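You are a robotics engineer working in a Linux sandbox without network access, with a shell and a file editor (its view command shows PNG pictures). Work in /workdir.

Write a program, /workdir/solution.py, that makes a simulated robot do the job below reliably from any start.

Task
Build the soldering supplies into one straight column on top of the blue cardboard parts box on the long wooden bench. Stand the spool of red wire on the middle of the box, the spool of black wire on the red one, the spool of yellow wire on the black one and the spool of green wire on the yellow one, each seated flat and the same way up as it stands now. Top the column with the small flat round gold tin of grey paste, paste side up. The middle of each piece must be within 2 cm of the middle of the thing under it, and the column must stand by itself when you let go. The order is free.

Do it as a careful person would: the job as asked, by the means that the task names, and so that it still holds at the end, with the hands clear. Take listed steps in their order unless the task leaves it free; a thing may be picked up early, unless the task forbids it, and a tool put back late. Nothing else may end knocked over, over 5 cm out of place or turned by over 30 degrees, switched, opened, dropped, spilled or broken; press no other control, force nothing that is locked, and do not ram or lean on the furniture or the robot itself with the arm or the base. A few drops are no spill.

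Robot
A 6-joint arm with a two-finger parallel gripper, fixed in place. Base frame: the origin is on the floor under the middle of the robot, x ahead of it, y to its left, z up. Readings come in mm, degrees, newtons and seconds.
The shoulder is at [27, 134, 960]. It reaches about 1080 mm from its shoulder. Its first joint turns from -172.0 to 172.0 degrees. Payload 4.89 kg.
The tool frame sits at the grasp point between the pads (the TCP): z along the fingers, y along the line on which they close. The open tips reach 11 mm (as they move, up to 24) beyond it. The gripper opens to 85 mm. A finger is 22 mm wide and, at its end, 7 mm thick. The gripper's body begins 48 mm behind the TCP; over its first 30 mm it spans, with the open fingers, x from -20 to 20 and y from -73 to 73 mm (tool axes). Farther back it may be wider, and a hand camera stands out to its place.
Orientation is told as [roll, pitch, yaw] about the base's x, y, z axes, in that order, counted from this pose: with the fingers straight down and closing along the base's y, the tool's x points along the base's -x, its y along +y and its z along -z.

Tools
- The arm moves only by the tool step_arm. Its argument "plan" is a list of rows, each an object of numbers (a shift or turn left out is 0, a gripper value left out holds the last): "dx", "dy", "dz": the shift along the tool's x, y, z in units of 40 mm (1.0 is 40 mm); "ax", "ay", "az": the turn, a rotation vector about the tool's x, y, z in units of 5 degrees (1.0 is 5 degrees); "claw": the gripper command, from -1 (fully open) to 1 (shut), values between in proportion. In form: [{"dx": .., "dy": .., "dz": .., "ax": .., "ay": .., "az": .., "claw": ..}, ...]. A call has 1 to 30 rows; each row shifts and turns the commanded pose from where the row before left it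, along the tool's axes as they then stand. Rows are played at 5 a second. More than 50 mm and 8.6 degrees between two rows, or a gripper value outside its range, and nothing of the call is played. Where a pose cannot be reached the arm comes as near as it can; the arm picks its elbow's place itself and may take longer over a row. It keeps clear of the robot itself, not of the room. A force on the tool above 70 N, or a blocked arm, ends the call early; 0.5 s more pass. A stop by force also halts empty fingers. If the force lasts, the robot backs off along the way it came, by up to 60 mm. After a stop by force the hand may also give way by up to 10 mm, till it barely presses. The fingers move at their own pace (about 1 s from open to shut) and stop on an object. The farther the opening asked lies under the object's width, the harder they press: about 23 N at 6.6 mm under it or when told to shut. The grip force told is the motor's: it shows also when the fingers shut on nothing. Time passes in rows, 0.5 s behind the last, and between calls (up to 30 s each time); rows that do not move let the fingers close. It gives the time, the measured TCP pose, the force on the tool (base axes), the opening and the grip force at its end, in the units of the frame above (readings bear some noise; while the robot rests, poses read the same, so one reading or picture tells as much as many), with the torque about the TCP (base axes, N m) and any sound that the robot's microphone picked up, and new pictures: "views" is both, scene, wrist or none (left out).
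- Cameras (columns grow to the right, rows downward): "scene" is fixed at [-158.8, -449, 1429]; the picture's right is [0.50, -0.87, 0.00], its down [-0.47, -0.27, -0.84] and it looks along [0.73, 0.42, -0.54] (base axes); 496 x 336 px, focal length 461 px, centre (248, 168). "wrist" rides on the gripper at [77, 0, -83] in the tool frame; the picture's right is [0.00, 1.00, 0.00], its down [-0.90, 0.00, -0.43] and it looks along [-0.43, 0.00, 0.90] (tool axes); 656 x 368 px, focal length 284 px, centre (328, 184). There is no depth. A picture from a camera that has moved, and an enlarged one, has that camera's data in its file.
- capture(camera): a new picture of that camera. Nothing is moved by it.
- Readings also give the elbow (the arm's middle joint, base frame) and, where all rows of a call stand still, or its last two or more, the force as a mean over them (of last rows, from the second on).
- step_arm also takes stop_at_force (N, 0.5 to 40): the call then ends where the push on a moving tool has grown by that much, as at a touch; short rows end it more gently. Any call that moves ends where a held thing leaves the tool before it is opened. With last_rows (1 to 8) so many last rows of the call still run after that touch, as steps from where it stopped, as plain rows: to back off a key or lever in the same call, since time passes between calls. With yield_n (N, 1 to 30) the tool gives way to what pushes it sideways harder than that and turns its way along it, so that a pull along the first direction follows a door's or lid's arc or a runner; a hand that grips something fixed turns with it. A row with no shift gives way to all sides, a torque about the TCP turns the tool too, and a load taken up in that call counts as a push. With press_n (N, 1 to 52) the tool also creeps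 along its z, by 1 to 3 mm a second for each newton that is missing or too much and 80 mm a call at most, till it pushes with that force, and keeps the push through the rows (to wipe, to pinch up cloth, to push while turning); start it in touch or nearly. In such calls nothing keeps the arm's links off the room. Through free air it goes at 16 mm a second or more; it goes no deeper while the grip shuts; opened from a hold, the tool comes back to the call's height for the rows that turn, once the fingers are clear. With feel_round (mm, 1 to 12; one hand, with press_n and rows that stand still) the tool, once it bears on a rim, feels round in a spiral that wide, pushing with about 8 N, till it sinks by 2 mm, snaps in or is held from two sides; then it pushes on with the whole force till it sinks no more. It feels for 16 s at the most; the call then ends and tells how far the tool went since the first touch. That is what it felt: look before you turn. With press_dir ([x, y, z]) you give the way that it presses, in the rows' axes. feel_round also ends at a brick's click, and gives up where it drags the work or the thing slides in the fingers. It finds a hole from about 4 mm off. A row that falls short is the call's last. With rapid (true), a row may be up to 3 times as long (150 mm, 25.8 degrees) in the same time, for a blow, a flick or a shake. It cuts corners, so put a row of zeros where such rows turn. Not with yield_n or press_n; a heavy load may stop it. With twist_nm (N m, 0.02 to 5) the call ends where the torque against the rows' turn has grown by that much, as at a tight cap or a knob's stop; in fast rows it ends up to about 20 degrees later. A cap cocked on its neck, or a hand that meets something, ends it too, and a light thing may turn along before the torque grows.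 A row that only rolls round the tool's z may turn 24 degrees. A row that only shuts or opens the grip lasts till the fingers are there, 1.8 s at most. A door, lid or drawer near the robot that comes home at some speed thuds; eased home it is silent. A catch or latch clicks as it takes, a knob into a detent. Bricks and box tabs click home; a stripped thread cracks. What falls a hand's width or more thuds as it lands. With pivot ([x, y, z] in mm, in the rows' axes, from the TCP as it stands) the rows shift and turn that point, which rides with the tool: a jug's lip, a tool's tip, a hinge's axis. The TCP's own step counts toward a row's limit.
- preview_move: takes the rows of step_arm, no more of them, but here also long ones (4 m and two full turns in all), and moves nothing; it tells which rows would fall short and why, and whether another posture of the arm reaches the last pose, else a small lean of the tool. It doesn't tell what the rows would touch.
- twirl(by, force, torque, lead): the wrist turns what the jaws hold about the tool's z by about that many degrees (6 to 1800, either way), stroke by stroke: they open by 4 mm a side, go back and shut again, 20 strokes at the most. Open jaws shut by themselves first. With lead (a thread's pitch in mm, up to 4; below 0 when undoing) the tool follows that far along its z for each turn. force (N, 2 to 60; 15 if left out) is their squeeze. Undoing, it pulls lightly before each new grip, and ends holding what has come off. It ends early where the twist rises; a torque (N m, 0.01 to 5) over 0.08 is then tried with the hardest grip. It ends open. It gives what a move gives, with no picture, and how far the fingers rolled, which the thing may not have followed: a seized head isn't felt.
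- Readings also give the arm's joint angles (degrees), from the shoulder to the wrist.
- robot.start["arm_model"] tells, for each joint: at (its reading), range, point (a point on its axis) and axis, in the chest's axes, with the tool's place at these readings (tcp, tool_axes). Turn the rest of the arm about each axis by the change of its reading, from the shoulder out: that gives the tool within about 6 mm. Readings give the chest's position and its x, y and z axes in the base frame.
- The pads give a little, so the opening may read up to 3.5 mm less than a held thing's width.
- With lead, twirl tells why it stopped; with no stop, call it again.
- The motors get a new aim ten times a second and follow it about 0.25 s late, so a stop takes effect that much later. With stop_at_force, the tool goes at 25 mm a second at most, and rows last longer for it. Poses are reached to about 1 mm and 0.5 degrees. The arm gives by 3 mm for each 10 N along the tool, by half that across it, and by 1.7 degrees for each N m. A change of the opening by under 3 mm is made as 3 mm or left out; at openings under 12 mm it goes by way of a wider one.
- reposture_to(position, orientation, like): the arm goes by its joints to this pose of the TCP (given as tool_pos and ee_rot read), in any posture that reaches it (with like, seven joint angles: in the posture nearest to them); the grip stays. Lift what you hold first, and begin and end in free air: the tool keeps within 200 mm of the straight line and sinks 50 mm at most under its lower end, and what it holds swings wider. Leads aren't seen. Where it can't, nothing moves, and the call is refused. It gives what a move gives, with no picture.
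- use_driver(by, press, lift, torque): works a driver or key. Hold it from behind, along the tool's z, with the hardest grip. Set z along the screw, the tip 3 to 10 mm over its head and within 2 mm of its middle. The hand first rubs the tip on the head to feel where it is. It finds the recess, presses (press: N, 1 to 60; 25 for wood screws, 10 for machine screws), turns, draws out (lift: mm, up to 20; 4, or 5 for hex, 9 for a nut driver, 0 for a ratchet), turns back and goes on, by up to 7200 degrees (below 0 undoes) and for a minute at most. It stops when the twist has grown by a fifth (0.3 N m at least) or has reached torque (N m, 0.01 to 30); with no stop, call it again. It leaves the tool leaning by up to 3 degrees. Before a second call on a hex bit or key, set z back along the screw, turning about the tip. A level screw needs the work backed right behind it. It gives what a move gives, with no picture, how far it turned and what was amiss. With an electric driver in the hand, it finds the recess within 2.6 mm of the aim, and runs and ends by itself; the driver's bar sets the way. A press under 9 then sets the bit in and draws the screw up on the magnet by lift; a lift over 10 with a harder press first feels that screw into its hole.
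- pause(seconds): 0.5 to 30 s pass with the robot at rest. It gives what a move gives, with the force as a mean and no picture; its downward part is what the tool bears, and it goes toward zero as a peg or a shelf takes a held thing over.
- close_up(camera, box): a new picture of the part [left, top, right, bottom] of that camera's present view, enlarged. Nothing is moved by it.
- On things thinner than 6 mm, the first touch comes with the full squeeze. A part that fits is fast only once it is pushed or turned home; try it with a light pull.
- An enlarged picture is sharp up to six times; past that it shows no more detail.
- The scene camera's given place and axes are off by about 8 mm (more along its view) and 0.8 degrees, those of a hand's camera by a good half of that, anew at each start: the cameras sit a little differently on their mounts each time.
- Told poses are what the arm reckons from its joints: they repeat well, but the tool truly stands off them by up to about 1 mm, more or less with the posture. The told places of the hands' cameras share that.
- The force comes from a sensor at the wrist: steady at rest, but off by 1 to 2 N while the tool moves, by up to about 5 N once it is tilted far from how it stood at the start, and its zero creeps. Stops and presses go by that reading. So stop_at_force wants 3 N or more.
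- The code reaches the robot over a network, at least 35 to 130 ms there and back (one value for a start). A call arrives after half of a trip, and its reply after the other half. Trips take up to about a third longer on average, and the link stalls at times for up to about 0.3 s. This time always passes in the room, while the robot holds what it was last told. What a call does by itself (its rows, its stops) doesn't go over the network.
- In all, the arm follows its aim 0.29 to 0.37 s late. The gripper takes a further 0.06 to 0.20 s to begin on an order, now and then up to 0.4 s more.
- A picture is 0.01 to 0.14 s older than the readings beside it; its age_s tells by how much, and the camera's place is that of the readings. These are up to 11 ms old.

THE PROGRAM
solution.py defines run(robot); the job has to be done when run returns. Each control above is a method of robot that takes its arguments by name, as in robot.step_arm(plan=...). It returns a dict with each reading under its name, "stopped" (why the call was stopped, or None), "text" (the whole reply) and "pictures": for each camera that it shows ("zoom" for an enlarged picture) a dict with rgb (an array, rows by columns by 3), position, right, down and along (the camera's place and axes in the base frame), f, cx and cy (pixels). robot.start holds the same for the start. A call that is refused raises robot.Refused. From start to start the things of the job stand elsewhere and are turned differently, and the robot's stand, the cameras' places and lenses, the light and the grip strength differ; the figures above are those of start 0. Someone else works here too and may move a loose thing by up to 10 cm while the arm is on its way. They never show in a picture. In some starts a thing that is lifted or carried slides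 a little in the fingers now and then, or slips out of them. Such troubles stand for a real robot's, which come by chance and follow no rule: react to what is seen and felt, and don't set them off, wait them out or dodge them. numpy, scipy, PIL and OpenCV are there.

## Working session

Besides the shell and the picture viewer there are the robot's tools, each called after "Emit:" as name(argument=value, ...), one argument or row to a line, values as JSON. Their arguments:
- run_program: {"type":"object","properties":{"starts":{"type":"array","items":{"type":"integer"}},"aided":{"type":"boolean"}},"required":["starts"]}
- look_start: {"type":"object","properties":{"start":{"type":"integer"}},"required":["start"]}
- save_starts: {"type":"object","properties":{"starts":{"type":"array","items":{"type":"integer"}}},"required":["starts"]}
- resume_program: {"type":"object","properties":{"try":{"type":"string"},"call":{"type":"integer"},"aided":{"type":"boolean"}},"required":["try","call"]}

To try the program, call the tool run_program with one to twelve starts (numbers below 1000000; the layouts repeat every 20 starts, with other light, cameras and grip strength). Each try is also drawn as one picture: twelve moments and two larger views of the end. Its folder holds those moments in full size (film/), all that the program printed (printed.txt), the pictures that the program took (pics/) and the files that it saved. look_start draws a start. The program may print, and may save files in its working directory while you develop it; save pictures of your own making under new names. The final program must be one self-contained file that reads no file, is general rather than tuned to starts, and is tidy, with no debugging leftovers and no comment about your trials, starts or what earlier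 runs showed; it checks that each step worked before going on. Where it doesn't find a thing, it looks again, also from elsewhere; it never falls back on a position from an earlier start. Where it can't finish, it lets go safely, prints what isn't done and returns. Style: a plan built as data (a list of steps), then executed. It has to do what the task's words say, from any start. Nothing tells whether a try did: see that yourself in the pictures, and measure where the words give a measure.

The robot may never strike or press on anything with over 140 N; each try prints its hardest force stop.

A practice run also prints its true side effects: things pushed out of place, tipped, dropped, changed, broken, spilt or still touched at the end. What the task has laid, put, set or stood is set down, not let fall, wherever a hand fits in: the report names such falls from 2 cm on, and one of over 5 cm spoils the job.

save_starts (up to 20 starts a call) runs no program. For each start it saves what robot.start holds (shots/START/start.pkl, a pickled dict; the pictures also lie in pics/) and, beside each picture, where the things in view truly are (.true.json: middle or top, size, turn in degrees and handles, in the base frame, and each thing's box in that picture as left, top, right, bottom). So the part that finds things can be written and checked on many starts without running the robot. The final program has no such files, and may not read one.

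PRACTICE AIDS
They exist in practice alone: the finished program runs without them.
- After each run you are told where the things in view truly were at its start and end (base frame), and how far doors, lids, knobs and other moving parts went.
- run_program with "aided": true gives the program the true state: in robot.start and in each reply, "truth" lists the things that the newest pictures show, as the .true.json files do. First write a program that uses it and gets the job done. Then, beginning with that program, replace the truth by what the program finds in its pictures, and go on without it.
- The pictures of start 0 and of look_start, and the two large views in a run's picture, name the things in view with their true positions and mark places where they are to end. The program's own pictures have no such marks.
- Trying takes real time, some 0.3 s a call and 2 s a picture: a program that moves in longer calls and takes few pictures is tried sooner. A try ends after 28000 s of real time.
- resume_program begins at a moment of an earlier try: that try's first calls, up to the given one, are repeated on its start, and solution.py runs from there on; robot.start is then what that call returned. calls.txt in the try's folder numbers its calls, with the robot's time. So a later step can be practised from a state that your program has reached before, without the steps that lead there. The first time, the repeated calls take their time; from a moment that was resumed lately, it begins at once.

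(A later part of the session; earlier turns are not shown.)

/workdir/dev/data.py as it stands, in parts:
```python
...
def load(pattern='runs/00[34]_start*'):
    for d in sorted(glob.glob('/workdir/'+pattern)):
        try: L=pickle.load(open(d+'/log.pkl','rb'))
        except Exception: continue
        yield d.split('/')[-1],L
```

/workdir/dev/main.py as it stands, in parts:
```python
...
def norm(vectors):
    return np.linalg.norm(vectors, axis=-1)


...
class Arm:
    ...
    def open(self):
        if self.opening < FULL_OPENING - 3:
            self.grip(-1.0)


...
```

```bash
cd /workdir && sed -n 1000,1040p dev/main.py; cat runs/007_start7/moves.txt | cut -c1-190
```

```text
    def recover(self, step):
        was_held = self.held is not None
        self.free_hand()
        if was_held and box_distance(self.world.box, self.arm.pose.xy) < 40:
            last_place = self.world.loose.pop(step.piece)
            self.check_top(step.piece)
            if step.piece not in {**self.world.column, **self.world.loose} \
                    and box_distance(self.world.box, last_place[:2]) > 0:
                self.world.loose[step.piece] = last_place

    def build(self):
        self.arm.open()
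        self.get_bearings()
        setbacks = 0
        while self.open_steps():
            step = self.open_steps()[0]
            try:
                self.stack(step)
                print(f"The {step.piece} stands on the {step.onto}.")
            except Setback as setback:
                print(f"Setback: {setback}.")
                setbacks += 1
                if setbacks > MAX_SETBACKS:
                    raise GiveUp("too many setbacks") from setback
                self.recover(step)
        self.inspect()


def run(robot):
    job = Job(robot)
    try:
        job.build()
        print("The column is built and checked.")
    except (GiveUp, Setback, robot.Refused) as reason:
        print(f"Stopped: {reason}.")
        for step in job.open_steps():
            print(f"Not done: the {step.piece} onto the {step.onto}.")
        job.free_hand()
1 get_bearings>tour>look_from>travel>move 10 2.6 [529.5, 330.1, 1229.7] [0.0, 0.0, 0.0] [-0.2, -0.3, -0.4] 85.1  
2 get_bearings>tour>look_from>look
3 get_bearings>tour>look_from>travel>move 11 5.6 [520.0, 130.0, 1080.1] [-0.1, 0.3, 55.0] [0.0, 0.1, 0.3] 85.1  
4 get_bearings>tour>look_from>look
5 get_bearings>tour>look_from>travel>move 12 8.8 [429.7, 129.7, 1080.3] [0.5, -25.3, -0.2] [0.0, -0.3, -0.4] 85.1  
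6 get_bearings>tour>look_from>look
7 get_bearings>tour>look_from>travel>move 10 11.5 [530.8, -79.4, 1229.6] [-0.1, -0.1, 0.0] [-0.7, 0.2, -0.1] 85.1  
8 get_bearings>tour>look_from>look
9 get_bearings>tour>look_from>travel>move 10 14.2 [428.9, -330.3, 1081.5] [-0.2, -24.7, 0.2] [-0.8, -0.1, -0.4] 85.1  
10 get_bearings>tour>look_from>look
11 get_bearings>tour>look_from>travel>move 12 17.4 [520.3, -299.6, 1079.7] [-0.2, 0.1, -55.0] [-0.2, -0.2, -0.2] 85.1  
12 get_bearings>tour>look_from>look
13 get_bearings>tour>look_from>travel>move 11 20.4 [529.0, -470.4, 1229.5] [0.2, -0.4, -0.2] [-0.3, 0.0, 0.1] 85.1  
14 get_bearings>tour>look_from>look
15 stack>pick>hover>look_from>travel>move 20 29.8 [575.7, 211.6, 893.9] [0.0, -0.1, 2.1] [-0.2, -0.2, 0.3] 85.1  
16 stack>pick>hover>look_from>look
17 stack>pick>move 1 30.8 [579.4, 212.2, 876.4] [-0.1, 0.4, 2.6] [-0.2, -0.2, 0.4] 85.1  
18 stack>pick>lower 15 34.4 [579.4, 212.0, 804.4] [-0.1, 0.4, 2.6] [0.1, 0.2, 0.5] 85.1  
19 stack>pick>look
20 stack>pick>close>grip 2 36.2 [579.2, 212.0, 804.6] [-0.1, 0.3, 2.6] [0.2, -0.1, 1.0] 58.9  
   truth red wire spool [577.0, 217.0, 800.0] 0
21 stack>carry>move 8 37.9 [613.2, 147.0, 857.1] [0.1, 0.3, 2.7] [0.1, 0.6, -0.2] 7.2 stopped in row 5: the held thing left the tool; th 
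22 recover>free_hand>let_go>open>grip 2 40.2 [613.2, 147.1, 857.0] [-0.1, 0.3, 2.7] [0.0, 0.4, 0.1] 84.8  
23 recover>free_hand 3 41.4 [613.0, 147.1, 927.0] [-0.1, 0.3, 2.7] [-0.2, -0.1, -0.4] 84.8  
24 stack>pick>hover>look_from>travel>move 3 42.7 [613.0, 147.4, 895.1] [0.5, -0.2, 4.8] [0.0, 0.1, 0.4] 84.8  
25 stack>pick>hover>look_from>look
26 stack>pick>hover>look_from>travel>move 6 44.7 [578.8, 217.2, 894.8] [-0.2, 0.2, 2.8] [-0.1, 0.0, 0.2] 84.8  
27 stack>pick>hover>look_from>look
28 stack>pick>move 1 45.6 [579.9, 217.2, 875.7] [-0.2, 0.3, 2.8] [0.0, -0.3, 0.4] 84.8  
29 stack>pick>lower 15 49.3 [579.5, 218.2, 806.3] [-0.2, 0.2, 2.8] [-0.2, -0.4, 0.7] 84.8  
30 stack>pick>look
31 stack>pick>close>grip 2 51.3 [579.6, 218.4, 806.6] [0.1, 0.2, 2.9] [0.7, 0.0, 2.3] 58.9  
   truth red wire spool [646.0, 76.0, 851.0] 0
32 stack>carry>move 8 53.6 [648.8, 76.1, 857.4] [0.1, 0.2, 2.8] [-0.4, 0.3, -1.3] 58.9  
33 stack>carry>look
   truth red wire spool [627.0, -48.0, 877.0] 0
34 stack>carry>move 5 55.3 [629.6, -48.1, 883.3] [-0.1, 0.0, 2.9] [-0.1, 0.2, -0.6] 58.9  
35 stack>place>look
   truth red wire spool [631.0, -45.0, 877.0] 0
36 stack>place>move 1 56.3 [633.4, -44.5, 883.0] [0.0, 0.0, 2.9] [-0.1, -0.4, -1.2] 58.9  
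   truth red wire spool [630.0, -45.0, 861.0] 0
37 stack>place>lower 21 60.5 [632.9, -45.1, 861.6] [0.0, 0.1, 2.9] [-0.1, 0.2, -1.0] 61.6 stopped in row 18: the force on the tool changed b 
38 stack>place>let_go>open>grip 2 61.9 [633.1, -45.1, 862.4] [0.0, 0.1, 2.9] [-0.1, 0.2, 0.3] 85.1  
39 stack>check_top>look_down_on_column>look_from>travel>move 5 63.6 [629.9, -45.7, 931.4] [0.0, 0.1, 2.9] [0.1, -0.3, -0.2] 85.1  
40 stack>check_top>look_down_on_column>look_from>look
41 stack>pick>hover>look_from>travel>move 12 66.8 [706.0, -310.4, 895.3] [0.1, -0.3, 4.1] [-0.1, -0.3, 0.3] 85.1  
42 stack>pick>hover>look_from>look
43 stack>pick>move 1 67.7 [709.4, -309.7, 875.6] [0.1, 0.2, 4.6] [0.2, 0.1, 0.1] 85.1  
44 stack>pick>lower 15 71.4 [709.8, -309.6, 805.1] [0.1, 0.2, 4.6] [-0.3, -0.1, 0.6] 85.1  
45 stack>pick>look
46 stack>pick>close>grip 2 73.4 [709.8, -309.6, 805.5] [0.0, 0.2, 4.6] [-0.3, -0.3, 0.5] 58.9  
   truth black wire spool [606.0, -168.0, 852.0] 0
47 stack>carry>move 8 75.7 [608.3, -168.1, 857.0] [0.0, 0.2, 4.6] [0.1, -0.5, -1.1] 58.9  
48 stack>carry>look
   truth black wire spool [631.0, -44.0, 910.0] 0
49 stack>carry>move 6 77.7 [633.5, -43.6, 921.6] [0.1, 0.2, 4.6] [0.1, -0.9, -1.1] 58.9  
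50 stack>place>look
   truth black wire spool [628.0, -47.0, 918.0] 0
51 stack>place>move 1 78.7 [630.8, -46.4, 930.0] [0.0, 0.1, 4.6] [0.2, -0.3, -1.4] 58.9  
   truth black wire spool [628.0, -47.0, 900.0] 0
52 stack>place>lower 21 82.0 [630.9, -46.3, 911.9] [0.0, 0.1, 4.6] [-0.3, -0.7, 1.3] 58.9 stopped in row 14: the force on the tool changed b 
53 stack>place>let_go>open>grip 2 83.5 [630.9, -46.3, 911.9] [0.0, 0.1, 4.6] [0.3, -0.3, 0.6] 85.1  
54 stack>check_top>look_down_on_column>look_from>travel>move 5 85.2 [631.8, -44.1, 970.8] [0.0, 0.1, 4.6] [-0.2, -0.5, -0.2] 85.1  
55 stack>check_top>look_down_on_column>look_from>look
56 stack>pick>hover>look_from>travel>move 16 89.1 [592.9, 378.1, 893.3] [-0.2, -0.1, -4.4] [-0.1, -0.1, 0.4] 85.1  
57 stack>pick>hover>look_from>look
58 stack>pick>move 1 90.1 [593.2, 379.4, 876.5] [-0.2, -0.1, -4.9] [0.3, -0.1, 0.5] 85.1  
59 stack>pick>lower 15 93.8 [593.5, 379.5, 804.0] [0.3, 0.1, -4.9] [0.0, -0.3, 0.4] 85.1  
60 stack>pick>look
61 stack>pick>close>grip 2 95.7 [593.6, 379.4, 804.4] [0.3, 0.1, -4.9] [-0.3, -0.4, 0.8] 59.2  
   truth yellow wire spool [649.0, 76.0, 852.0] 1
62 stack>carry>move 12 98.8 [651.6, 76.4, 856.8] [-0.2, -0.1, -4.9] [-0.1, -0.1, -1.2] 59.2  
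63 stack>carry>look
   truth yellow wire spool [630.0, -45.0, 957.0] 1
64 stack>carry>move 7 101.0 [632.8, -45.6, 961.7] [0.0, 0.0, -4.9] [0.2, 0.7, -1.1] 58.9  
65 stack>place>look
   truth yellow wire spool [629.0, -46.0, 960.0] 0
66 stack>place>move 1 102.0 [631.0, -46.3, 964.3] [0.0, -0.1, -4.9] [0.1, -0.2, -1.1] 58.9  
   truth yellow wire spool [629.0, -46.0, 940.0] 0
67 stack>place>lower 21 106.0 [631.4, -46.1, 944.2] [0.2, 0.0, -4.9] [-0.3, -0.1, 1.4] 58.9 stopped in row 17: the force on the tool changed b 
68 stack>place>let_go>open>grip 2 107.5 [631.5, -46.1, 944.3] [0.2, -0.1, -4.9] [-0.1, 0.1, 0.2] 85.1  
69 stack>check_top>look_down_on_column>look_from>travel>move 5 109.2 [630.0, -46.2, 1011.2] [-0.3, -0.1, -4.9] [0.2, -0.2, -0.4] 85.1  
70 stack>check_top>look_down_on_column>look_from>look
71 stack>pick>hover>look_from>travel>move 15 112.9 [569.5, -386.1, 894.1] [0.3, 0.2, 2.6] [0.2, -0.2, 0.3] 85.1  
72 stack>pick>hover>look_from>look
73 stack>pick>move 1 113.9 [570.5, -386.3, 876.6] [-0.2, 0.1, 3.1] [-0.3, -0.2, 0.1] 85.1  
74 stack>pick>lower 15 117.5 [570.6, -386.4, 804.3] [-0.2, 0.1, 3.1] [-0.2, 0.0, 0.4] 85.1  
75 stack>pick>look
76 stack>pick>close>grip 2 119.5 [570.5, -386.4, 804.8] [-0.2, 0.1, 3.1] [0.0, -0.4, 0.4] 58.9  
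   truth green wire spool [587.0, -159.0, 852.0] 0
77 stack>carry>move 10 122.2 [588.7, -158.9, 857.3] [0.3, 0.0, 3.1] [-0.1, -0.6, -1.2] 58.9  
78 stack>carry>look
   truth green wire spool [631.0, -45.0, 997.0] 0
79 stack>carry>move 8 124.6 [632.7, -45.1, 1002.0] [0.3, 0.0, 3.1] [-0.5, -0.3, -0.9] 58.9  
80 stack>place>look
   truth green wire spool [628.0, -45.0, 1001.0] 0
81 stack>place>move 1 125.6 [629.4, -45.4, 1005.8] [-0.3, -0.1, 3.1] [0.3, -0.1, -1.1] 58.9  
   truth green wire spool [628.0, -45.0, 980.0] 0
82 stack>place>lower 21 129.3 [629.8, -45.2, 984.5] [-0.2, 0.0, 3.1] [0.2, -0.3, 0.4] 58.9 stopped in row 16: the force on the tool changed b 
83 stack>place>let_go>open>grip 2 131.0 [629.8, -45.2, 984.6] [-0.2, 0.0, 3.1] [0.1, -0.3, 0.5] 85.1  
84 stack>check_top>look_down_on_column>look_from>travel>move 5 132.7 [630.6, -45.3, 1050.9] [0.3, 0.0, 3.1] [-0.1, -0.5, -0.5] 85.1  
85 stack>check_top>look_down_on_column>look_from>look
86 stack>pick>hover>look_from>travel>move 21 137.7 [719.4, -654.5, 898.1] [-0.2, -12.3, -4.7] [-0.3, -0.3, -0.2] 85.1  
87 stack>pick>hover>look_from>look
88 stack>pick>move 1 138.6 [722.3, -653.8, 875.2] [0.2, -11.6, -4.7] [-0.7, -0.1, -0.1] 85.1  
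89 stack>pick>lower 14 142.1 [722.2, -653.7, 807.4] [-0.2, -11.7, -4.6] [-0.7, -0.4, -0.1] 85.1  
90 stack>pick>look
91 stack>pick>close>grip 2 144.0 [722.2, -653.7, 807.5] [-0.3, -11.7, -4.6] [-0.4, -0.3, -0.3] 45.5  
   truth tin of solder paste [711.0, -615.0, 786.0] 0
92 stack>carry>move 17 146.1 [688.6, -523.6, 832.4] [0.0, -11.8, 3.1] [-0.7, -0.6, -0.4] 0.0 stopped in row 5: the held thing left the tool; th 
93 recover>free_hand>let_go>open>grip 2 148.3 [688.5, -523.6, 832.7] [0.1, -11.8, 3.1] [-0.6, -0.6, -0.4] 84.8  
94 recover>free_hand 3 149.6 [688.8, -523.7, 902.5] [0.0, -11.8, 3.1] [-0.7, -0.7, -0.6] 84.8  
95 stack>pick>hover>look_from>travel>move 4 151.1 [688.6, -523.5, 895.1] [-0.1, -0.1, 0.1] [0.2, -0.3, 0.0] 84.8  
96 stack>pick>hover>look_from>look
97 stack>pick>hover>look_from>travel>move 15 154.8 [713.3, -613.8, 893.5] [0.0, 0.1, -3.3] [-0.3, -0.2, 0.1] 84.8  
98 stack>pick>hover>look_from>look
99 stack>pick>move 1 155.8 [712.3, -614.0, 877.5] [0.0, 0.1, -3.3] [-0.1, -0.6, 0.0] 84.8  
100 stack>pick>lower 15 159.5 [712.5, -614.3, 804.9] [0.0, 0.1, -3.3] [-0.6, -0.3, 0.3] 84.8  
101 stack>pick>look
102 stack>pick>close>grip 2 162.0 [712.5, -614.3, 805.2] [-0.1, 0.1, -3.3] [-0.5, -0.1, 0.4] 45.5  
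   truth tin of solder paste [689.0, -523.0, 786.0] 0
103 stack>carry>move 16 164.1 [670.5, -432.4, 830.1] [-0.2, -0.1, 8.7] [-0.2, -0.2, -0.1] 5.6 stopped in row 7: the held thing left the tool; th 
104 recover>free_hand>let_go>open>grip 2 166.4 [670.7, -432.5, 830.3] [-0.1, -0.1, 8.7] [-0.2, -0.6, -0.3] 85.1  
105 recover>free_hand 3 167.7 [670.2, -432.4, 899.7] [-0.1, 0.0, 8.7] [0.1, -0.7, -0.7] 85.1  
106 stack>pick>hover>look_from>travel>move 3 169.0 [670.2, -432.4, 895.5] [-0.1, -0.1, 4.7] [-0.2, -0.5, -0.2] 85.1  
107 stack>pick>hover>look_from>look
108 stack>pick>hover>look_from>travel>move 16 172.9 [691.3, -522.3, 894.1] [0.1, 0.0, 0.6] [-0.5, -0.3, 0.6] 85.1  
109 stack>pick>hover>look_from>look
110 stack>pick>move 1 173.9 [690.4, -522.6, 876.3] [0.1, 0.0, 0.1] [-0.2, -0.3, -0.2] 85.1  
111 stack>pick>lower 15 177.5 [690.5, -523.2, 804.0] [0.1, 0.1, 0.1] [0.0, -0.2, -0.1] 85.1  
112 stack>pick>look
113 stack>pick>close>grip 2 179.5 [690.4, -523.2, 804.3] [0.1, 0.0, 0.1] [-0.1, -0.1, 0.3] 45.5  
   truth tin of solder paste [663.0, -435.0, 786.0] 0
114 stack>carry>move 14 181.5 [638.1, -352.3, 828.4] [-0.5, 0.0, 11.5] [-0.3, -1.0, -0.5] 6.5 stopped in row 7: the held thing left the tool; th 
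115 recover>free_hand>let_go>open>grip 2 183.8 [638.3, -352.2, 828.6] [-0.4, 0.0, 11.5] [-0.3, -0.8, 0.1] 85.1  
116 recover>free_hand 3 185.0 [637.4, -352.2, 898.7] [-0.1, -0.2, 11.5] [-0.1, -0.4, -0.8] 85.1  
117 stack>pick>hover>look_from>travel>move 12 188.1 [639.1, -351.4, 894.3] [0.1, 0.0, -1.4] [-0.2, -0.5, 0.5] 85.1  
118 stack>pick>hover>look_from>look
119 stack>pick>hover>look_from>travel>move 15 191.9 [664.4, -434.4, 894.7] [0.0, 0.2, 4.4] [-0.5, -0.5, 0.3] 85.1  
120 stack>pick>hover>look_from>look
121 stack>pick>move 1 192.8 [665.3, -434.3, 876.8] [0.0, 0.2, 4.4] [0.0, -0.4, 0.1] 85.1  
122 stack>pick>lower 15 196.5 [665.0, -434.2, 804.2] [0.0, 0.2, 4.4] [-0.3, -0.3, 0.0] 85.1  
123 stack>pick>look
124 stack>pick>close>grip 2 198.4 [665.0, -434.2, 804.3] [0.0, 0.2, 4.4] [-0.3, -0.4, 0.4] 46.1  
   truth tin of solder paste [572.0, -143.0, 810.0] 0
125 stack>carry>move 11 201.4 [573.3, -142.6, 828.6] [-0.4, 0.1, 25.1] [0.0, -0.3, -0.8] 45.5  
126 stack>carry>look
   truth tin of solder paste [629.0, -46.0, 1024.0] 0
127 stack>carry>move 9 204.0 [630.6, -45.4, 1042.9] [0.2, -0.1, 25.1] [-0.4, -0.3, -1.0] 45.5  
128 stack>place>look
129 stack>place>move 1 205.0 [629.2, -45.8, 1043.7] [0.1, -0.1, 25.1] [-0.3, -0.3, -0.7] 45.5  
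   truth tin of solder paste [627.0, -47.0, 1006.0] 0
130 stack>place>lower 21 208.5 [629.1, -46.0, 1024.7] [0.1, 0.0, 25.1] [-0.3, -0.4, 0.7] 45.5 stopped in row 15: the force on the tool changed b 
131 stack>place>let_go>open>grip 2 210.6 [629.1, -46.0, 1024.7] [0.1, 0.0, 25.1] [0.1, -0.4, 0.8] 84.8  
132 stack>check_top>look_down_on_column>look_from>travel>move 5 212.2 [630.0, -44.6, 1091.0] [0.1, 0.0, 25.1] [-0.3, -0.4, -0.2] 84.8  
133 stack>check_top>look_down_on_column>look_from>look
134 inspect>look_from>travel>move 14 215.8 [513.2, 49.5, 1063.0] [-0.1, -10.3, -39.6] [-0.3, 0.1, 0.4] 84.8  
135 inspect>look_from>look
136 inspect>look_from>travel>move 14 219.3 [500.4, -122.3, 1065.3] [0.2, -10.1, 30.4] [-0.2, -0.5, -0.1] 84.8  
137 inspect>look_from>look
bench 781.2 mount [-0.34 -1.61  1.91  0.6   0.08 -0.39]
```

```bash
cd /workdir && for d in runs/007_* runs/006_*; do echo $d $(tail -1 $d/moves.txt) $(grep -c get_bearings $d/moves.txt) calls $(grep -vc truth $d/moves.txt); cat $d/printed.txt; done
```

```text
runs/007_start10 bench 781.2 mount [-7.13 0.38 -7.85 0.39 -0.39 -0.43] 14 calls 106
The red spool stands on the box.
Setback: a move was stopped in row 6: the held thing left the tool; the commanded pose is now the measured one.
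The black spool stands on the red spool.
The yellow spool stands on the black spool.
The green spool stands on the yellow spool.
The tin stands on the green spool.
The column is built and checked.
runs/007_start11 bench 781.2 mount [ 2.05 -0.13 -3.21 0.75 0.13 0.26] 14 calls 93
The red spool stands on the box.
The black spool stands on the red spool.
The yellow spool stands on the black spool.
The green spool stands on the yellow spool.
The tin stands on the green spool.
The column is built and checked.
runs/007_start12 bench 781.5 mount [ 1.32 -0.27 6.6 0.03 -0.1 0.24] 14 calls 91
The red spool stands on the box.
The black spool stands on the red spool.
The yellow spool stands on the black spool.
The green spool stands on the yellow spool.
The tin stands on the green spool.
The column is built and checked.
runs/007_start13 bench 781.6 mount [ 5.66 2. 5.77 0.24 -0.15 0.25] 24 calls 118
The red spool stands on the box.
The black spool stands on the red spool.
The yellow spool stands on the black spool.
The green spool stands on the yellow spool.
The tin stands on the green spool.
The column is built and checked.
runs/007_start14 bench 780.1 mount [ 4.47 0.44 -1.95 0.42 -0.24 -0.2 ] 14 calls 102
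The red spool stands on the box.
The black spool stands on the red spool.
The yellow spool stands on the black spool.
The green spool stands on the yellow spool.
Setback: the tin is not between the fingers.
The tin stands on the green spool.
The column is built and checked.
runs/007_start15 bench 780.1 mount [-0.41 2.8 -7.78 -0.27 0.63 -0.06] 14 calls 104
The red spool stands on the box.
The black spool stands on the red spool.
The yellow spool stands on the black spool.
The green spool stands on the yellow spool.
Setback: a move was stopped in row 7: the held thing left the tool; the commanded pose is now the measured one.
The tin stands on the green spool.
The column is built and checked.
runs/007_start16 bench 783.0 mount [0.88 2.97 3.04 0.05 0.36 0.42] 14 calls 104
The red spool stands on the box.
The black spool stands on the red spool.
The yellow spool stands on the black spool.
The green spool stands on the yellow spool.
Setback: a move was stopped in row 5: the held thing left the tool; the commanded pose is now the measured one.
The tin stands on the green spool.
The column is built and checked.
runs/007_start17 bench 782.2 mount [ 4.18 3.95 -4.16 0.06 -0.36 -0.09] 24 calls 102
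The red spool stands on the box.
The black spool stands on the red spool.
The yellow spool stands on the black spool.
The green spool stands on the yellow spool.
The tin stands on the green spool.
The column is built and checked.
runs/007_start18 bench 781.3 mount [-2. 3.62 5.11 0.05 0.36 0.01] 14 calls 105
Setback: a move was stopped in row 5: the held thing left the tool; the commanded pose is now the measured one.
The red spool stands on the box.
The black spool stands on the red spool.
The yellow spool stands on the black spool.
The green spool stands on the yellow spool.
The tin stands on the green spool.
The column is built and checked.
runs/007_start5 bench 781.3 mount [0.7 8.53 8.7 0.64 0.05 0.4 ] 24 calls 101
The red spool stands on the box.
The black spool stands on the red spool.
The yellow spool stands on the black spool.
The green spool stands on the yellow spool.
The tin stands on the green spool.
The column is built and checked.
runs/007_start7 bench 781.2 mount [-0.34 -1.61 1.91 0.6 0.08 -0.39] 14 calls 138
Setback: a move was stopped in row 5: the held thing left the tool; the commanded pose is now the measured one.
The red spool stands on the box.
The black spool stands on the red spool.
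The yellow spool stands on the black spool.
The green spool stands on the yellow spool.
Setback: a move was stopped in row 5: the held thing left the tool; the commanded pose is now the measured one.
Setback: a move was stopped in row 7: the held thing left the tool; the commanded pose is now the measured one.
Setback: a move was stopped in row 7: the held thing left the tool; the commanded pose is now the measured one.
The tin stands on the green spool.
The column is built and checked.
runs/007_start9 bench 780.7 mount [-2.49 3.86 -1.13 0.36 -0.31 0.82] 14 calls 112
The red spool stands on the box.
The black spool stands on the red spool.
The yellow spool stands on the black spool.
Setback: a move was stopped in row 13: the held thing left the tool; the commanded pose is now the measured one.
The green spool stands on the yellow spool.
Setback: the tin is not between the fingers.
The tin stands on the green spool.
The column is built and checked.
runs/006_start2 bench 779.9 mount [-4.28 -1.76 -5.72 0.27 0.02 -0.01] 24 calls 103
The red spool stands on the box.
The black spool stands on the red spool.
The yellow spool stands on the black spool.
The green spool stands on the yellow spool.
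The tin stands on the green spool.
The column is built and checked.
```

```bash
cd /workdir && cat > dev/slips.py <<'EOF'
import pickle,glob,sys,numpy as np
for d in sorted(glob.glob(sys.argv[1])):
    T=pickle.load(open(d+'/trace.pkl','rb')); L=T['log']
    print(d)
    base=None
    for i,e in enumerate(L):
        r=e['rep']
        if 'tool_pos' not in r: continue
        p=np.array(r['tool_pos'])
        tr={o['name']:o for o in r.get('truth') or [] if 'centre' in o}
        if 'pick>close' in e['who']:
            near=min(e['truth'].values(),key=lambda o:np.linalg.norm(np.array(o['centre'])-p))
            name=near['name']; base=np.array(near['centre'])-p; p0=p
            print('  grasp',i+1,name,base.round(1),'w',r['grip_width'],'F',r['grasp_force'])
        elif base is not None and ('carry' in e['who'] or 'place>move' in e['who'] or 'place>lower' in e['who']):
            o=e['truth'][name]; rel=np.array(o['centre'])-p
            if r['stopped'] and 'left' in r['stopped']:
                print('      LOST',i+1,e['who'],'moved',(p-p0).round(0),'piece moved',(np.array(o['centre'])-p0-base).round(0),'tilt',o['tilt']); base=None
            elif abs(rel[2]-base[2])>2 or o['tilt']>2: print('      slide',i+1,e['who'],(rel-base).round(1),o['tilt'])
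EOF
python3 dev/slips.py 'runs/00[67]_*'
```

```text
runs/006_start2
  grasp 30 red wire spool [-0.9  0.5 -2.6] w 60.5 F 41.4
  grasp 45 black wire spool [ 0.1  0.4 -4.7] w 59.1 F 42.8
  grasp 60 yellow wire spool [-1.1 -0.3 -0.9] w 61.3 F 40.3
  grasp 75 green wire spool [-0.5  0.8 -3. ] w 60.8 F 42.0
  grasp 89 tin of solder paste [  0.3   0.6 -16. ] w 45.6 F 43.3
      slide 92 stack>carry>move [ 0.4 -0.3 -4.6] 0
      slide 94 stack>place>move [ 0.3 -0.1 -5.2] 0
      slide 95 stack>place>lower [ 0.6  0.  -5.1] 0
runs/007_start10
  grasp 20 red wire spool [-1.6  0.4 -5.1] w 59.2 F 26.4
  grasp 35 black wire spool [-2.3  0.5 -5.9] w 58.9 F 26.6
      LOST 36 stack>carry>move moved [-46.  97.  52.] piece moved [-12.  40.   0.] tilt 0
  grasp 46 black wire spool [-2.3  0.4 -4.3] w 59.2 F 26.6
  grasp 61 yellow wire spool [-2.5  0.6 -3.8] w 59.2 F 26.6
  grasp 76 green wire spool [-2.   0.  -5.6] w 59.2 F 26.5
  grasp 91 tin of solder paste [ -0.4   0.5 -18.9] w 46.1 F 26.9
runs/007_start11
  grasp 20 red wire spool [-1.2  0.  -5.8] w 58.9 F 38.3
  grasp 35 black wire spool [-0.6 -0.4 -4.9] w 58.9 F 38.0
  grasp 50 yellow wire spool [-1.  -0.2 -6.5] w 58.9 F 37.6
  grasp 64 green wire spool [-0.6 -0.6 -4.8] w 58.3 F 38.4
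  grasp 79 tin of solder paste [ -0.2  -0.5 -19. ] w 46.1 F 38.0
runs/007_start12
  grasp 20 red wire spool [-1.3 -0.4 -5. ] w 59.2 F 22.5
      slide 26 stack>place>lower [-0.5  0.3  4. ] 0
  grasp 35 black wire spool [-1.4  0.  -5.9] w 58.8 F 22.8
  grasp 50 yellow wire spool [-1.1 -0.5 -4.8] w 58.8 F 22.5
  grasp 64 green wire spool [-0.7 -0.4 -4.7] w 58.8 F 22.2
  grasp 78 tin of solder paste [ -0.8   0.3 -18.1] w 46.0 F 23.3
runs/007_start13
  grasp 30 red wire spool [-3.2 -0.6 -6.3] w 58.9 F 32.6
      slide 36 stack>place>lower [-0.4  0.7  2.5] 0
  grasp 45 black wire spool [-3.2 -0.2 -6.4] w 58.9 F 32.5
  grasp 74 yellow wire spool [-2.7 -0.1 -6. ] w 59.2 F 32.7
  grasp 89 green wire spool [-2.7 -0.2 -4.6] w 59.2 F 32.8
  grasp 104 tin of solder paste [ -2.7   0.4 -19.5] w 45.6 F 32.0
runs/007_start14
  grasp 20 red wire spool [-0.7  0.1 -5. ] w 58.9 F 20.5
      slide 26 stack>place>lower [ 0.  -0.6  4. ] 0
  grasp 35 black wire spool [ 0.2 -0.7 -3.4] w 59.1 F 20.3
  grasp 50 yellow wire spool [-0.1  0.3 -5.2] w 59.1 F 20.7
  grasp 65 green wire spool [-0.7 -0.1 -4.7] w 59.1 F 21.4
  grasp 88 tin of solder paste [  0.9   0.1 -17.6] w 46.0 F 20.6
runs/007_start15
  grasp 20 red wire spool [ 1.   0.  -2.9] w 58.8 F 21.6
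  grasp 35 black wire spool [-0.1 -0.2 -3.5] w 59.2 F 21.9
  grasp 50 yellow wire spool [ 0.3 -0.4 -4.7] w 59.2 F 21.3
  grasp 65 green wire spool [ 1.3  0.  -3.8] w 58.8 F 22.4
  grasp 80 tin of solder paste [  1.   -0.1 -17.1] w 46.0 F 21.1
      LOST 81 stack>carry>move moved [ -2. 187.  26.] piece moved [ 0. 93. -1.] tilt 0
  grasp 91 tin of solder paste [  0.3  -0.6 -16.2] w 46.0 F 21.2
runs/007_start16
  grasp 20 red wire spool [-2.8  0.7 -8.1] w 58.9 F 37.2
  grasp 35 black wire spool [-1.8  0.5 -6.2] w 58.4 F 36.6
      slide 38 stack>carry>move [-0.7 -0.6 -4.1] 1
      slide 40 stack>place>move [-0.6 -0.1 -4.4] 1
      slide 41 stack>place>lower [-0.9 -0.2 -4.4] 0
  grasp 50 yellow wire spool [-2.2 -0.4 -6.4] w 59.1 F 37.4
  grasp 65 green wire spool [-2.7  0.5 -6.9] w 59.1 F 37.3
  grasp 80 tin of solder paste [ -1.7   0.1 -19.9] w 46.0 F 36.6
      LOST 81 stack>carry>move moved [-21.   8.  25.] piece moved [-2.  0. -1.] tilt 0
  grasp 91 tin of solder paste [ -1.4  -0.9 -20.3] w 45.5 F 36.6
runs/007_start17
  grasp 30 red wire spool [-1.8  0.2 -6.5] w 59.2 F 34.0
  grasp 45 black wire spool [-2.4  0.1 -6.3] w 59.2 F 33.7
  grasp 59 yellow wire spool [-2.3 -0.3 -6.3] w 59.2 F 33.2
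  grasp 74 green wire spool [-1.3  0.4 -5.3] w 59.2 F 33.6
  grasp 89 tin of solder paste [ -0.9   0.3 -18.3] w 46.1 F 33.0
runs/007_start18
  grasp 20 red wire spool [-2.2 -0.4 -6. ] w 59.2 F 28.6
      LOST 21 stack>carry>move moved [  4. -90.  52.] piece moved [ 1. -6.  0.] tilt 0
  grasp 31 red wire spool [-2.6  0.5 -4.5] w 59.2 F 28.4
      slide 37 stack>place>lower [-0.6 -0.5  3.8] 0
  grasp 46 black wire spool [-2.8  0.3 -6.3] w 59.2 F 28.8
  grasp 61 yellow wire spool [-2.4 -0.4 -5. ] w 59.2 F 28.6
  grasp 76 green wire spool [-1.9 -0.4 -5.6] w 58.8 F 28.5
  grasp 91 tin of solder paste [ -1.9  -0.1 -17.8] w 45.9 F 28.1
runs/007_start5
  grasp 30 red wire spool [-3.2 -0.1 -4.8] w 59.2 F 36.4
      slide 36 stack>place>lower [-0.4 -0.7  4.3] 0
  grasp 45 black wire spool [-3.4 -0.4 -4.8] w 58.8 F 36.1
  grasp 59 yellow wire spool [-2.  -0.3 -6. ] w 58.5 F 36.5
  grasp 73 green wire spool [-3.4 -0.8 -6.5] w 58.8 F 36.5
  grasp 88 tin of solder paste [ -2.3   0.6 -19.2] w 45.6 F 35.9
runs/007_start7
  grasp 20 red wire spool [-2.2  0.  -4.6] w 58.9 F 40.3
      LOST 21 stack>carry>move moved [ 34. -65.  52.] piece moved [0. 5. 0.] tilt 0
  grasp 31 red wire spool [-2.6 -0.4 -6.6] w 58.9 F 40.3
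      slide 37 stack>place>lower [-0.3  0.5  6. ] 0
  grasp 46 black wire spool [-2.8 -0.4 -5.5] w 58.9 F 39.8
      slide 49 stack>carry>move [ 0.3 -0.  -6.1] 0
      slide 51 stack>place>move [ 0.  -0.2 -6.5] 0
      slide 52 stack>place>lower [-0.1 -0.3 -6.4] 0
  grasp 61 yellow wire spool [-2.6  0.6 -4.4] w 59.2 F 39.4
  grasp 76 green wire spool [-1.5  0.4 -4.8] w 58.9 F 40.3
  grasp 91 tin of solder paste [ -1.2  -0.3 -20.5] w 45.5 F 39.5
      LOST 92 stack>carry>move moved [-34. 130.  25.] piece moved [-10.  39.  -1.] tilt 0
  grasp 102 tin of solder paste [ -1.5   0.3 -18.2] w 45.5 F 40.1
      LOST 103 stack>carry>move moved [-42. 182.  25.] piece moved [-22.  91.  -1.] tilt 0
  grasp 113 tin of solder paste [ -1.4   0.2 -17.3] w 45.5 F 39.7
      LOST 114 stack>carry>move moved [-52. 171.  24.] piece moved [-26.  88.  -1.] tilt 0
  grasp 124 tin of solder paste [ -2.    0.2 -17.3] w 46.1 F 38.6
runs/007_start9
  grasp 20 red wire spool [-0.2 -0.1 -4.1] w 58.9 F 33.3
      slide 26 stack>place>lower [ 0.1 -0.4  3.3] 0
  grasp 35 black wire spool [-0.6 -0.3 -4.8] w 59.2 F 33.1
      slide 38 stack>carry>move [ 0.1  0.3 -3. ] 0
      slide 40 stack>place>move [-0.5  0.3 -3.1] 0
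      slide 41 stack>place>lower [-0.5 -0.2 -3. ] 0
  grasp 50 yellow wire spool [-1.3  0.2 -5.3] w 58.9 F 33.5
  grasp 65 green wire spool [-0.7  0.1 -4.9] w 59.2 F 33.3
      LOST 66 stack>carry>move moved [-14. 322.  52.] piece moved [  2. 212.   0.] tilt 0
  grasp 76 green wire spool [-1.8  0.  -6.1] w 59.2 F 33.3
  grasp 98 tin of solder paste [ -0.7   0.1 -16.8] w 45.9 F 33.3
```

```bash
cd /workdir && grep -n -A14 -B8 'recover' runs/007_start14/moves.txt | cut -c1-170; echo; grep -n -B8 -A10 'recover' runs/007_start9/moves.txt | cut -c1-170
```

```text
87-73 stack>check_top>look_down_on_column>look_from>travel>move 5 123.5 [692.0, -45.4, 1049.8] [0.2, -0.4, 1.5] [0.3, -0.5, -0.1] 85.1  
88-74 stack>check_top>look_down_on_column>look_from>look
89-75 stack>pick>hover>look_from>travel>move 19 128.3 [564.8, -519.1, 895.3] [-0.3, 0.3, 4.4] [0.2, -0.3, 0.6] 85.1  
90-76 stack>pick>hover>look_from>look
91-77 stack>pick>move 1 129.4 [566.7, -518.9, 874.8] [0.1, 0.0, 4.0] [0.1, 0.0, 0.1] 85.1  
92-   truth tin of solder paste [661.0, -489.0, 786.0] 0
93-78 stack>pick>lower 15 133.1 [566.6, -518.7, 804.0] [0.1, 0.0, 3.9] [0.3, 0.1, 0.3] 85.1  
94-79 stack>pick>look
95:80 recover>free_hand 3 134.6 [566.2, -518.5, 874.2] [0.1, 0.0, 3.9] [-0.1, 0.1, 0.1] 85.1  
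96-81 stack>pick>hover>look_from>travel>move 4 136.1 [565.6, -519.2, 894.1] [-0.1, -0.1, 4.5] [0.1, 0.0, -0.1] 85.1  
97-82 stack>pick>hover>look_from>look
98-83 stack>pick>hover>look_from>travel>move 16 140.2 [660.8, -486.1, 893.5] [-0.1, 0.0, 0.9] [0.1, -0.3, -0.5] 85.1  
99-84 stack>pick>hover>look_from>look
100-85 stack>pick>move 1 141.3 [660.7, -487.5, 874.8] [-0.1, 0.1, 0.9] [0.3, 0.0, 0.4] 85.1  
101-86 stack>pick>lower 15 145.1 [660.8, -487.5, 804.9] [-0.1, 0.0, 0.9] [0.1, -0.6, 0.6] 85.1  
102-87 stack>pick>look
103-88 stack>pick>close>grip 2 147.2 [661.1, -487.1, 804.6] [0.1, 0.3, 0.9] [-0.4, -0.4, 0.5] 46.0  
104-   truth tin of solder paste [767.0, -140.0, 813.0] 0
105-89 stack>carry>move 13 150.7 [766.2, -140.3, 831.5] [0.1, 0.1, 0.9] [0.1, -0.8, 0.1] 46.0  
106-90 stack>carry>look
107-   truth tin of solder paste [686.0, -45.0, 1026.0] 0
108-91 stack>carry>move 9 153.3 [684.9, -45.3, 1044.1] [0.1, 0.1, 0.9] [0.4, -0.6, -0.8] 46.0  
109-92 stack>place>look

71-60 stack>pick>hover>look_from>travel>move 21 97.1 [630.8, -578.7, 893.7] [0.2, -0.2, 4.6] [0.4, -0.2, 0.6] 85.2  
72-61 stack>pick>hover>look_from>look
73-62 stack>pick>move 1 98.0 [632.3, -579.8, 875.6] [0.3, -0.1, 4.6] [0.2, 0.0, 0.1] 85.2  
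74-63 stack>pick>lower 15 101.7 [632.8, -580.1, 804.7] [-0.4, -0.2, 4.6] [0.1, -0.2, 0.6] 85.2  
75-64 stack>pick>look
76-65 stack>pick>close>grip 2 103.7 [632.7, -580.1, 804.9] [-0.4, -0.2, 4.6] [-0.1, 0.3, 0.7] 59.2  
77-   truth green wire spool [634.0, -368.0, 800.0] 0
78-66 stack>carry>move 18 106.8 [619.1, -258.0, 857.4] [-0.1, 0.0, 4.5] [0.6, -0.1, 0.2] 20.1 stopped in row 13: the held thing left the tool; t 
79:67 recover>free_hand>let_go>open>grip 2 109.1 [618.9, -257.7, 857.0] [0.0, 0.1, 4.6] [-0.1, -0.6, -0.1] 84.9  
80:68 recover>free_hand 3 110.4 [618.6, -257.6, 927.2] [0.0, 0.1, 4.6] [0.5, -0.1, -0.1] 84.9  
81-69 stack>pick>hover>look_from>travel>move 10 113.1 [619.7, -258.4, 894.5] [-0.1, 0.1, -5.0] [0.0, 0.4, 0.3] 84.9  
82-70 stack>pick>hover>look_from>look
83-71 stack>pick>hover>look_from>travel>move 14 116.7 [634.7, -368.9, 895.0] [-0.2, -0.1, -2.6] [0.1, 0.1, 0.6] 84.9  
84-72 stack>pick>hover>look_from>look
85-73 stack>pick>move 1 117.6 [634.9, -368.0, 875.8] [-0.2, -0.1, -2.6] [0.5, 0.3, 0.3] 84.9  
86-74 stack>pick>lower 15 121.3 [635.9, -367.9, 805.9] [0.5, 0.0, -2.6] [0.1, 0.4, 0.4] 84.9  
87-75 stack>pick>look
88-76 stack>pick>close>grip 2 123.8 [635.8, -368.0, 806.1] [0.5, 0.0, -2.6] [-0.3, -0.3, 3.1] 59.2  
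89-   truth green wire spool [592.0, -104.0, 851.0] 1
90-77 stack>carry>move 11 126.7 [593.3, -103.7, 856.8] [-0.2, -0.2, -2.6] [0.0, -0.5, -0.9] 59.2  
--
98-83 stack>check_top>look_down_on_column>look_from>travel>move 5 135.8 [570.9, 20.1, 1050.5] [0.0, 0.0, -2.6] [0.5, 0.2, -0.3] 84.9  
99-84 stack>check_top>look_down_on_column>look_from>look
100-85 stack>pick>hover>look_from>travel>move 19 140.3 [555.1, -433.1, 893.6] [0.1, -0.3, -1.0] [0.0, -0.2, 0.9] 84.9  
101-86 stack>pick>hover>look_from>look
102-87 stack>pick>move 1 141.3 [555.8, -431.6, 875.6] [0.0, 0.4, -1.4] [0.1, 0.1, -0.2] 84.9  
103-   truth tin of solder paste [572.0, -355.0, 786.0] 0
104-88 stack>pick>lower 15 145.0 [555.5, -431.7, 803.6] [0.0, 0.3, -1.4] [0.3, 0.3, 0.3] 84.9  
105-89 stack>pick>look
106:90 recover>free_hand 3 146.4 [555.5, -431.7, 873.6] [0.0, 0.3, -1.4] [0.3, 0.3, -0.3] 84.9  
107-91 stack>pick>hover>look_from>travel>move 4 147.9 [555.4, -431.9, 894.5] [0.3, -0.1, -0.9] [0.4, 0.5, 0.0] 84.9  
108-92 stack>pick>hover>look_from>look
109-93 stack>pick>hover>look_from>travel>move 15 151.7 [571.9, -356.1, 893.1] [-0.4, 0.0, -4.9] [0.2, 0.0, 0.6] 84.9  
110-94 stack>pick>hover>look_from>look
111-95 stack>pick>move 1 152.6 [571.7, -356.4, 876.0] [0.0, -0.3, -4.9] [0.6, 0.2, 0.5] 84.9  
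112-96 stack>pick>lower 15 156.3 [571.7, -356.2, 803.7] [0.0, -0.2, -4.9] [0.5, 0.0, 0.5] 84.9  
113-97 stack>pick>look
114-98 stack>pick>close>grip 2 158.2 [571.7, -356.1, 803.8] [0.0, -0.3, -4.9] [0.5, 0.1, 1.1] 45.9  
115-   truth tin of solder paste [571.0, -104.0, 812.0] 1
116-99 stack>carry>move 10 161.1 [571.6, -104.4, 829.5] [-0.2, 0.2, -42.4] [-0.1, -0.2, -0.9] 45.9  
```

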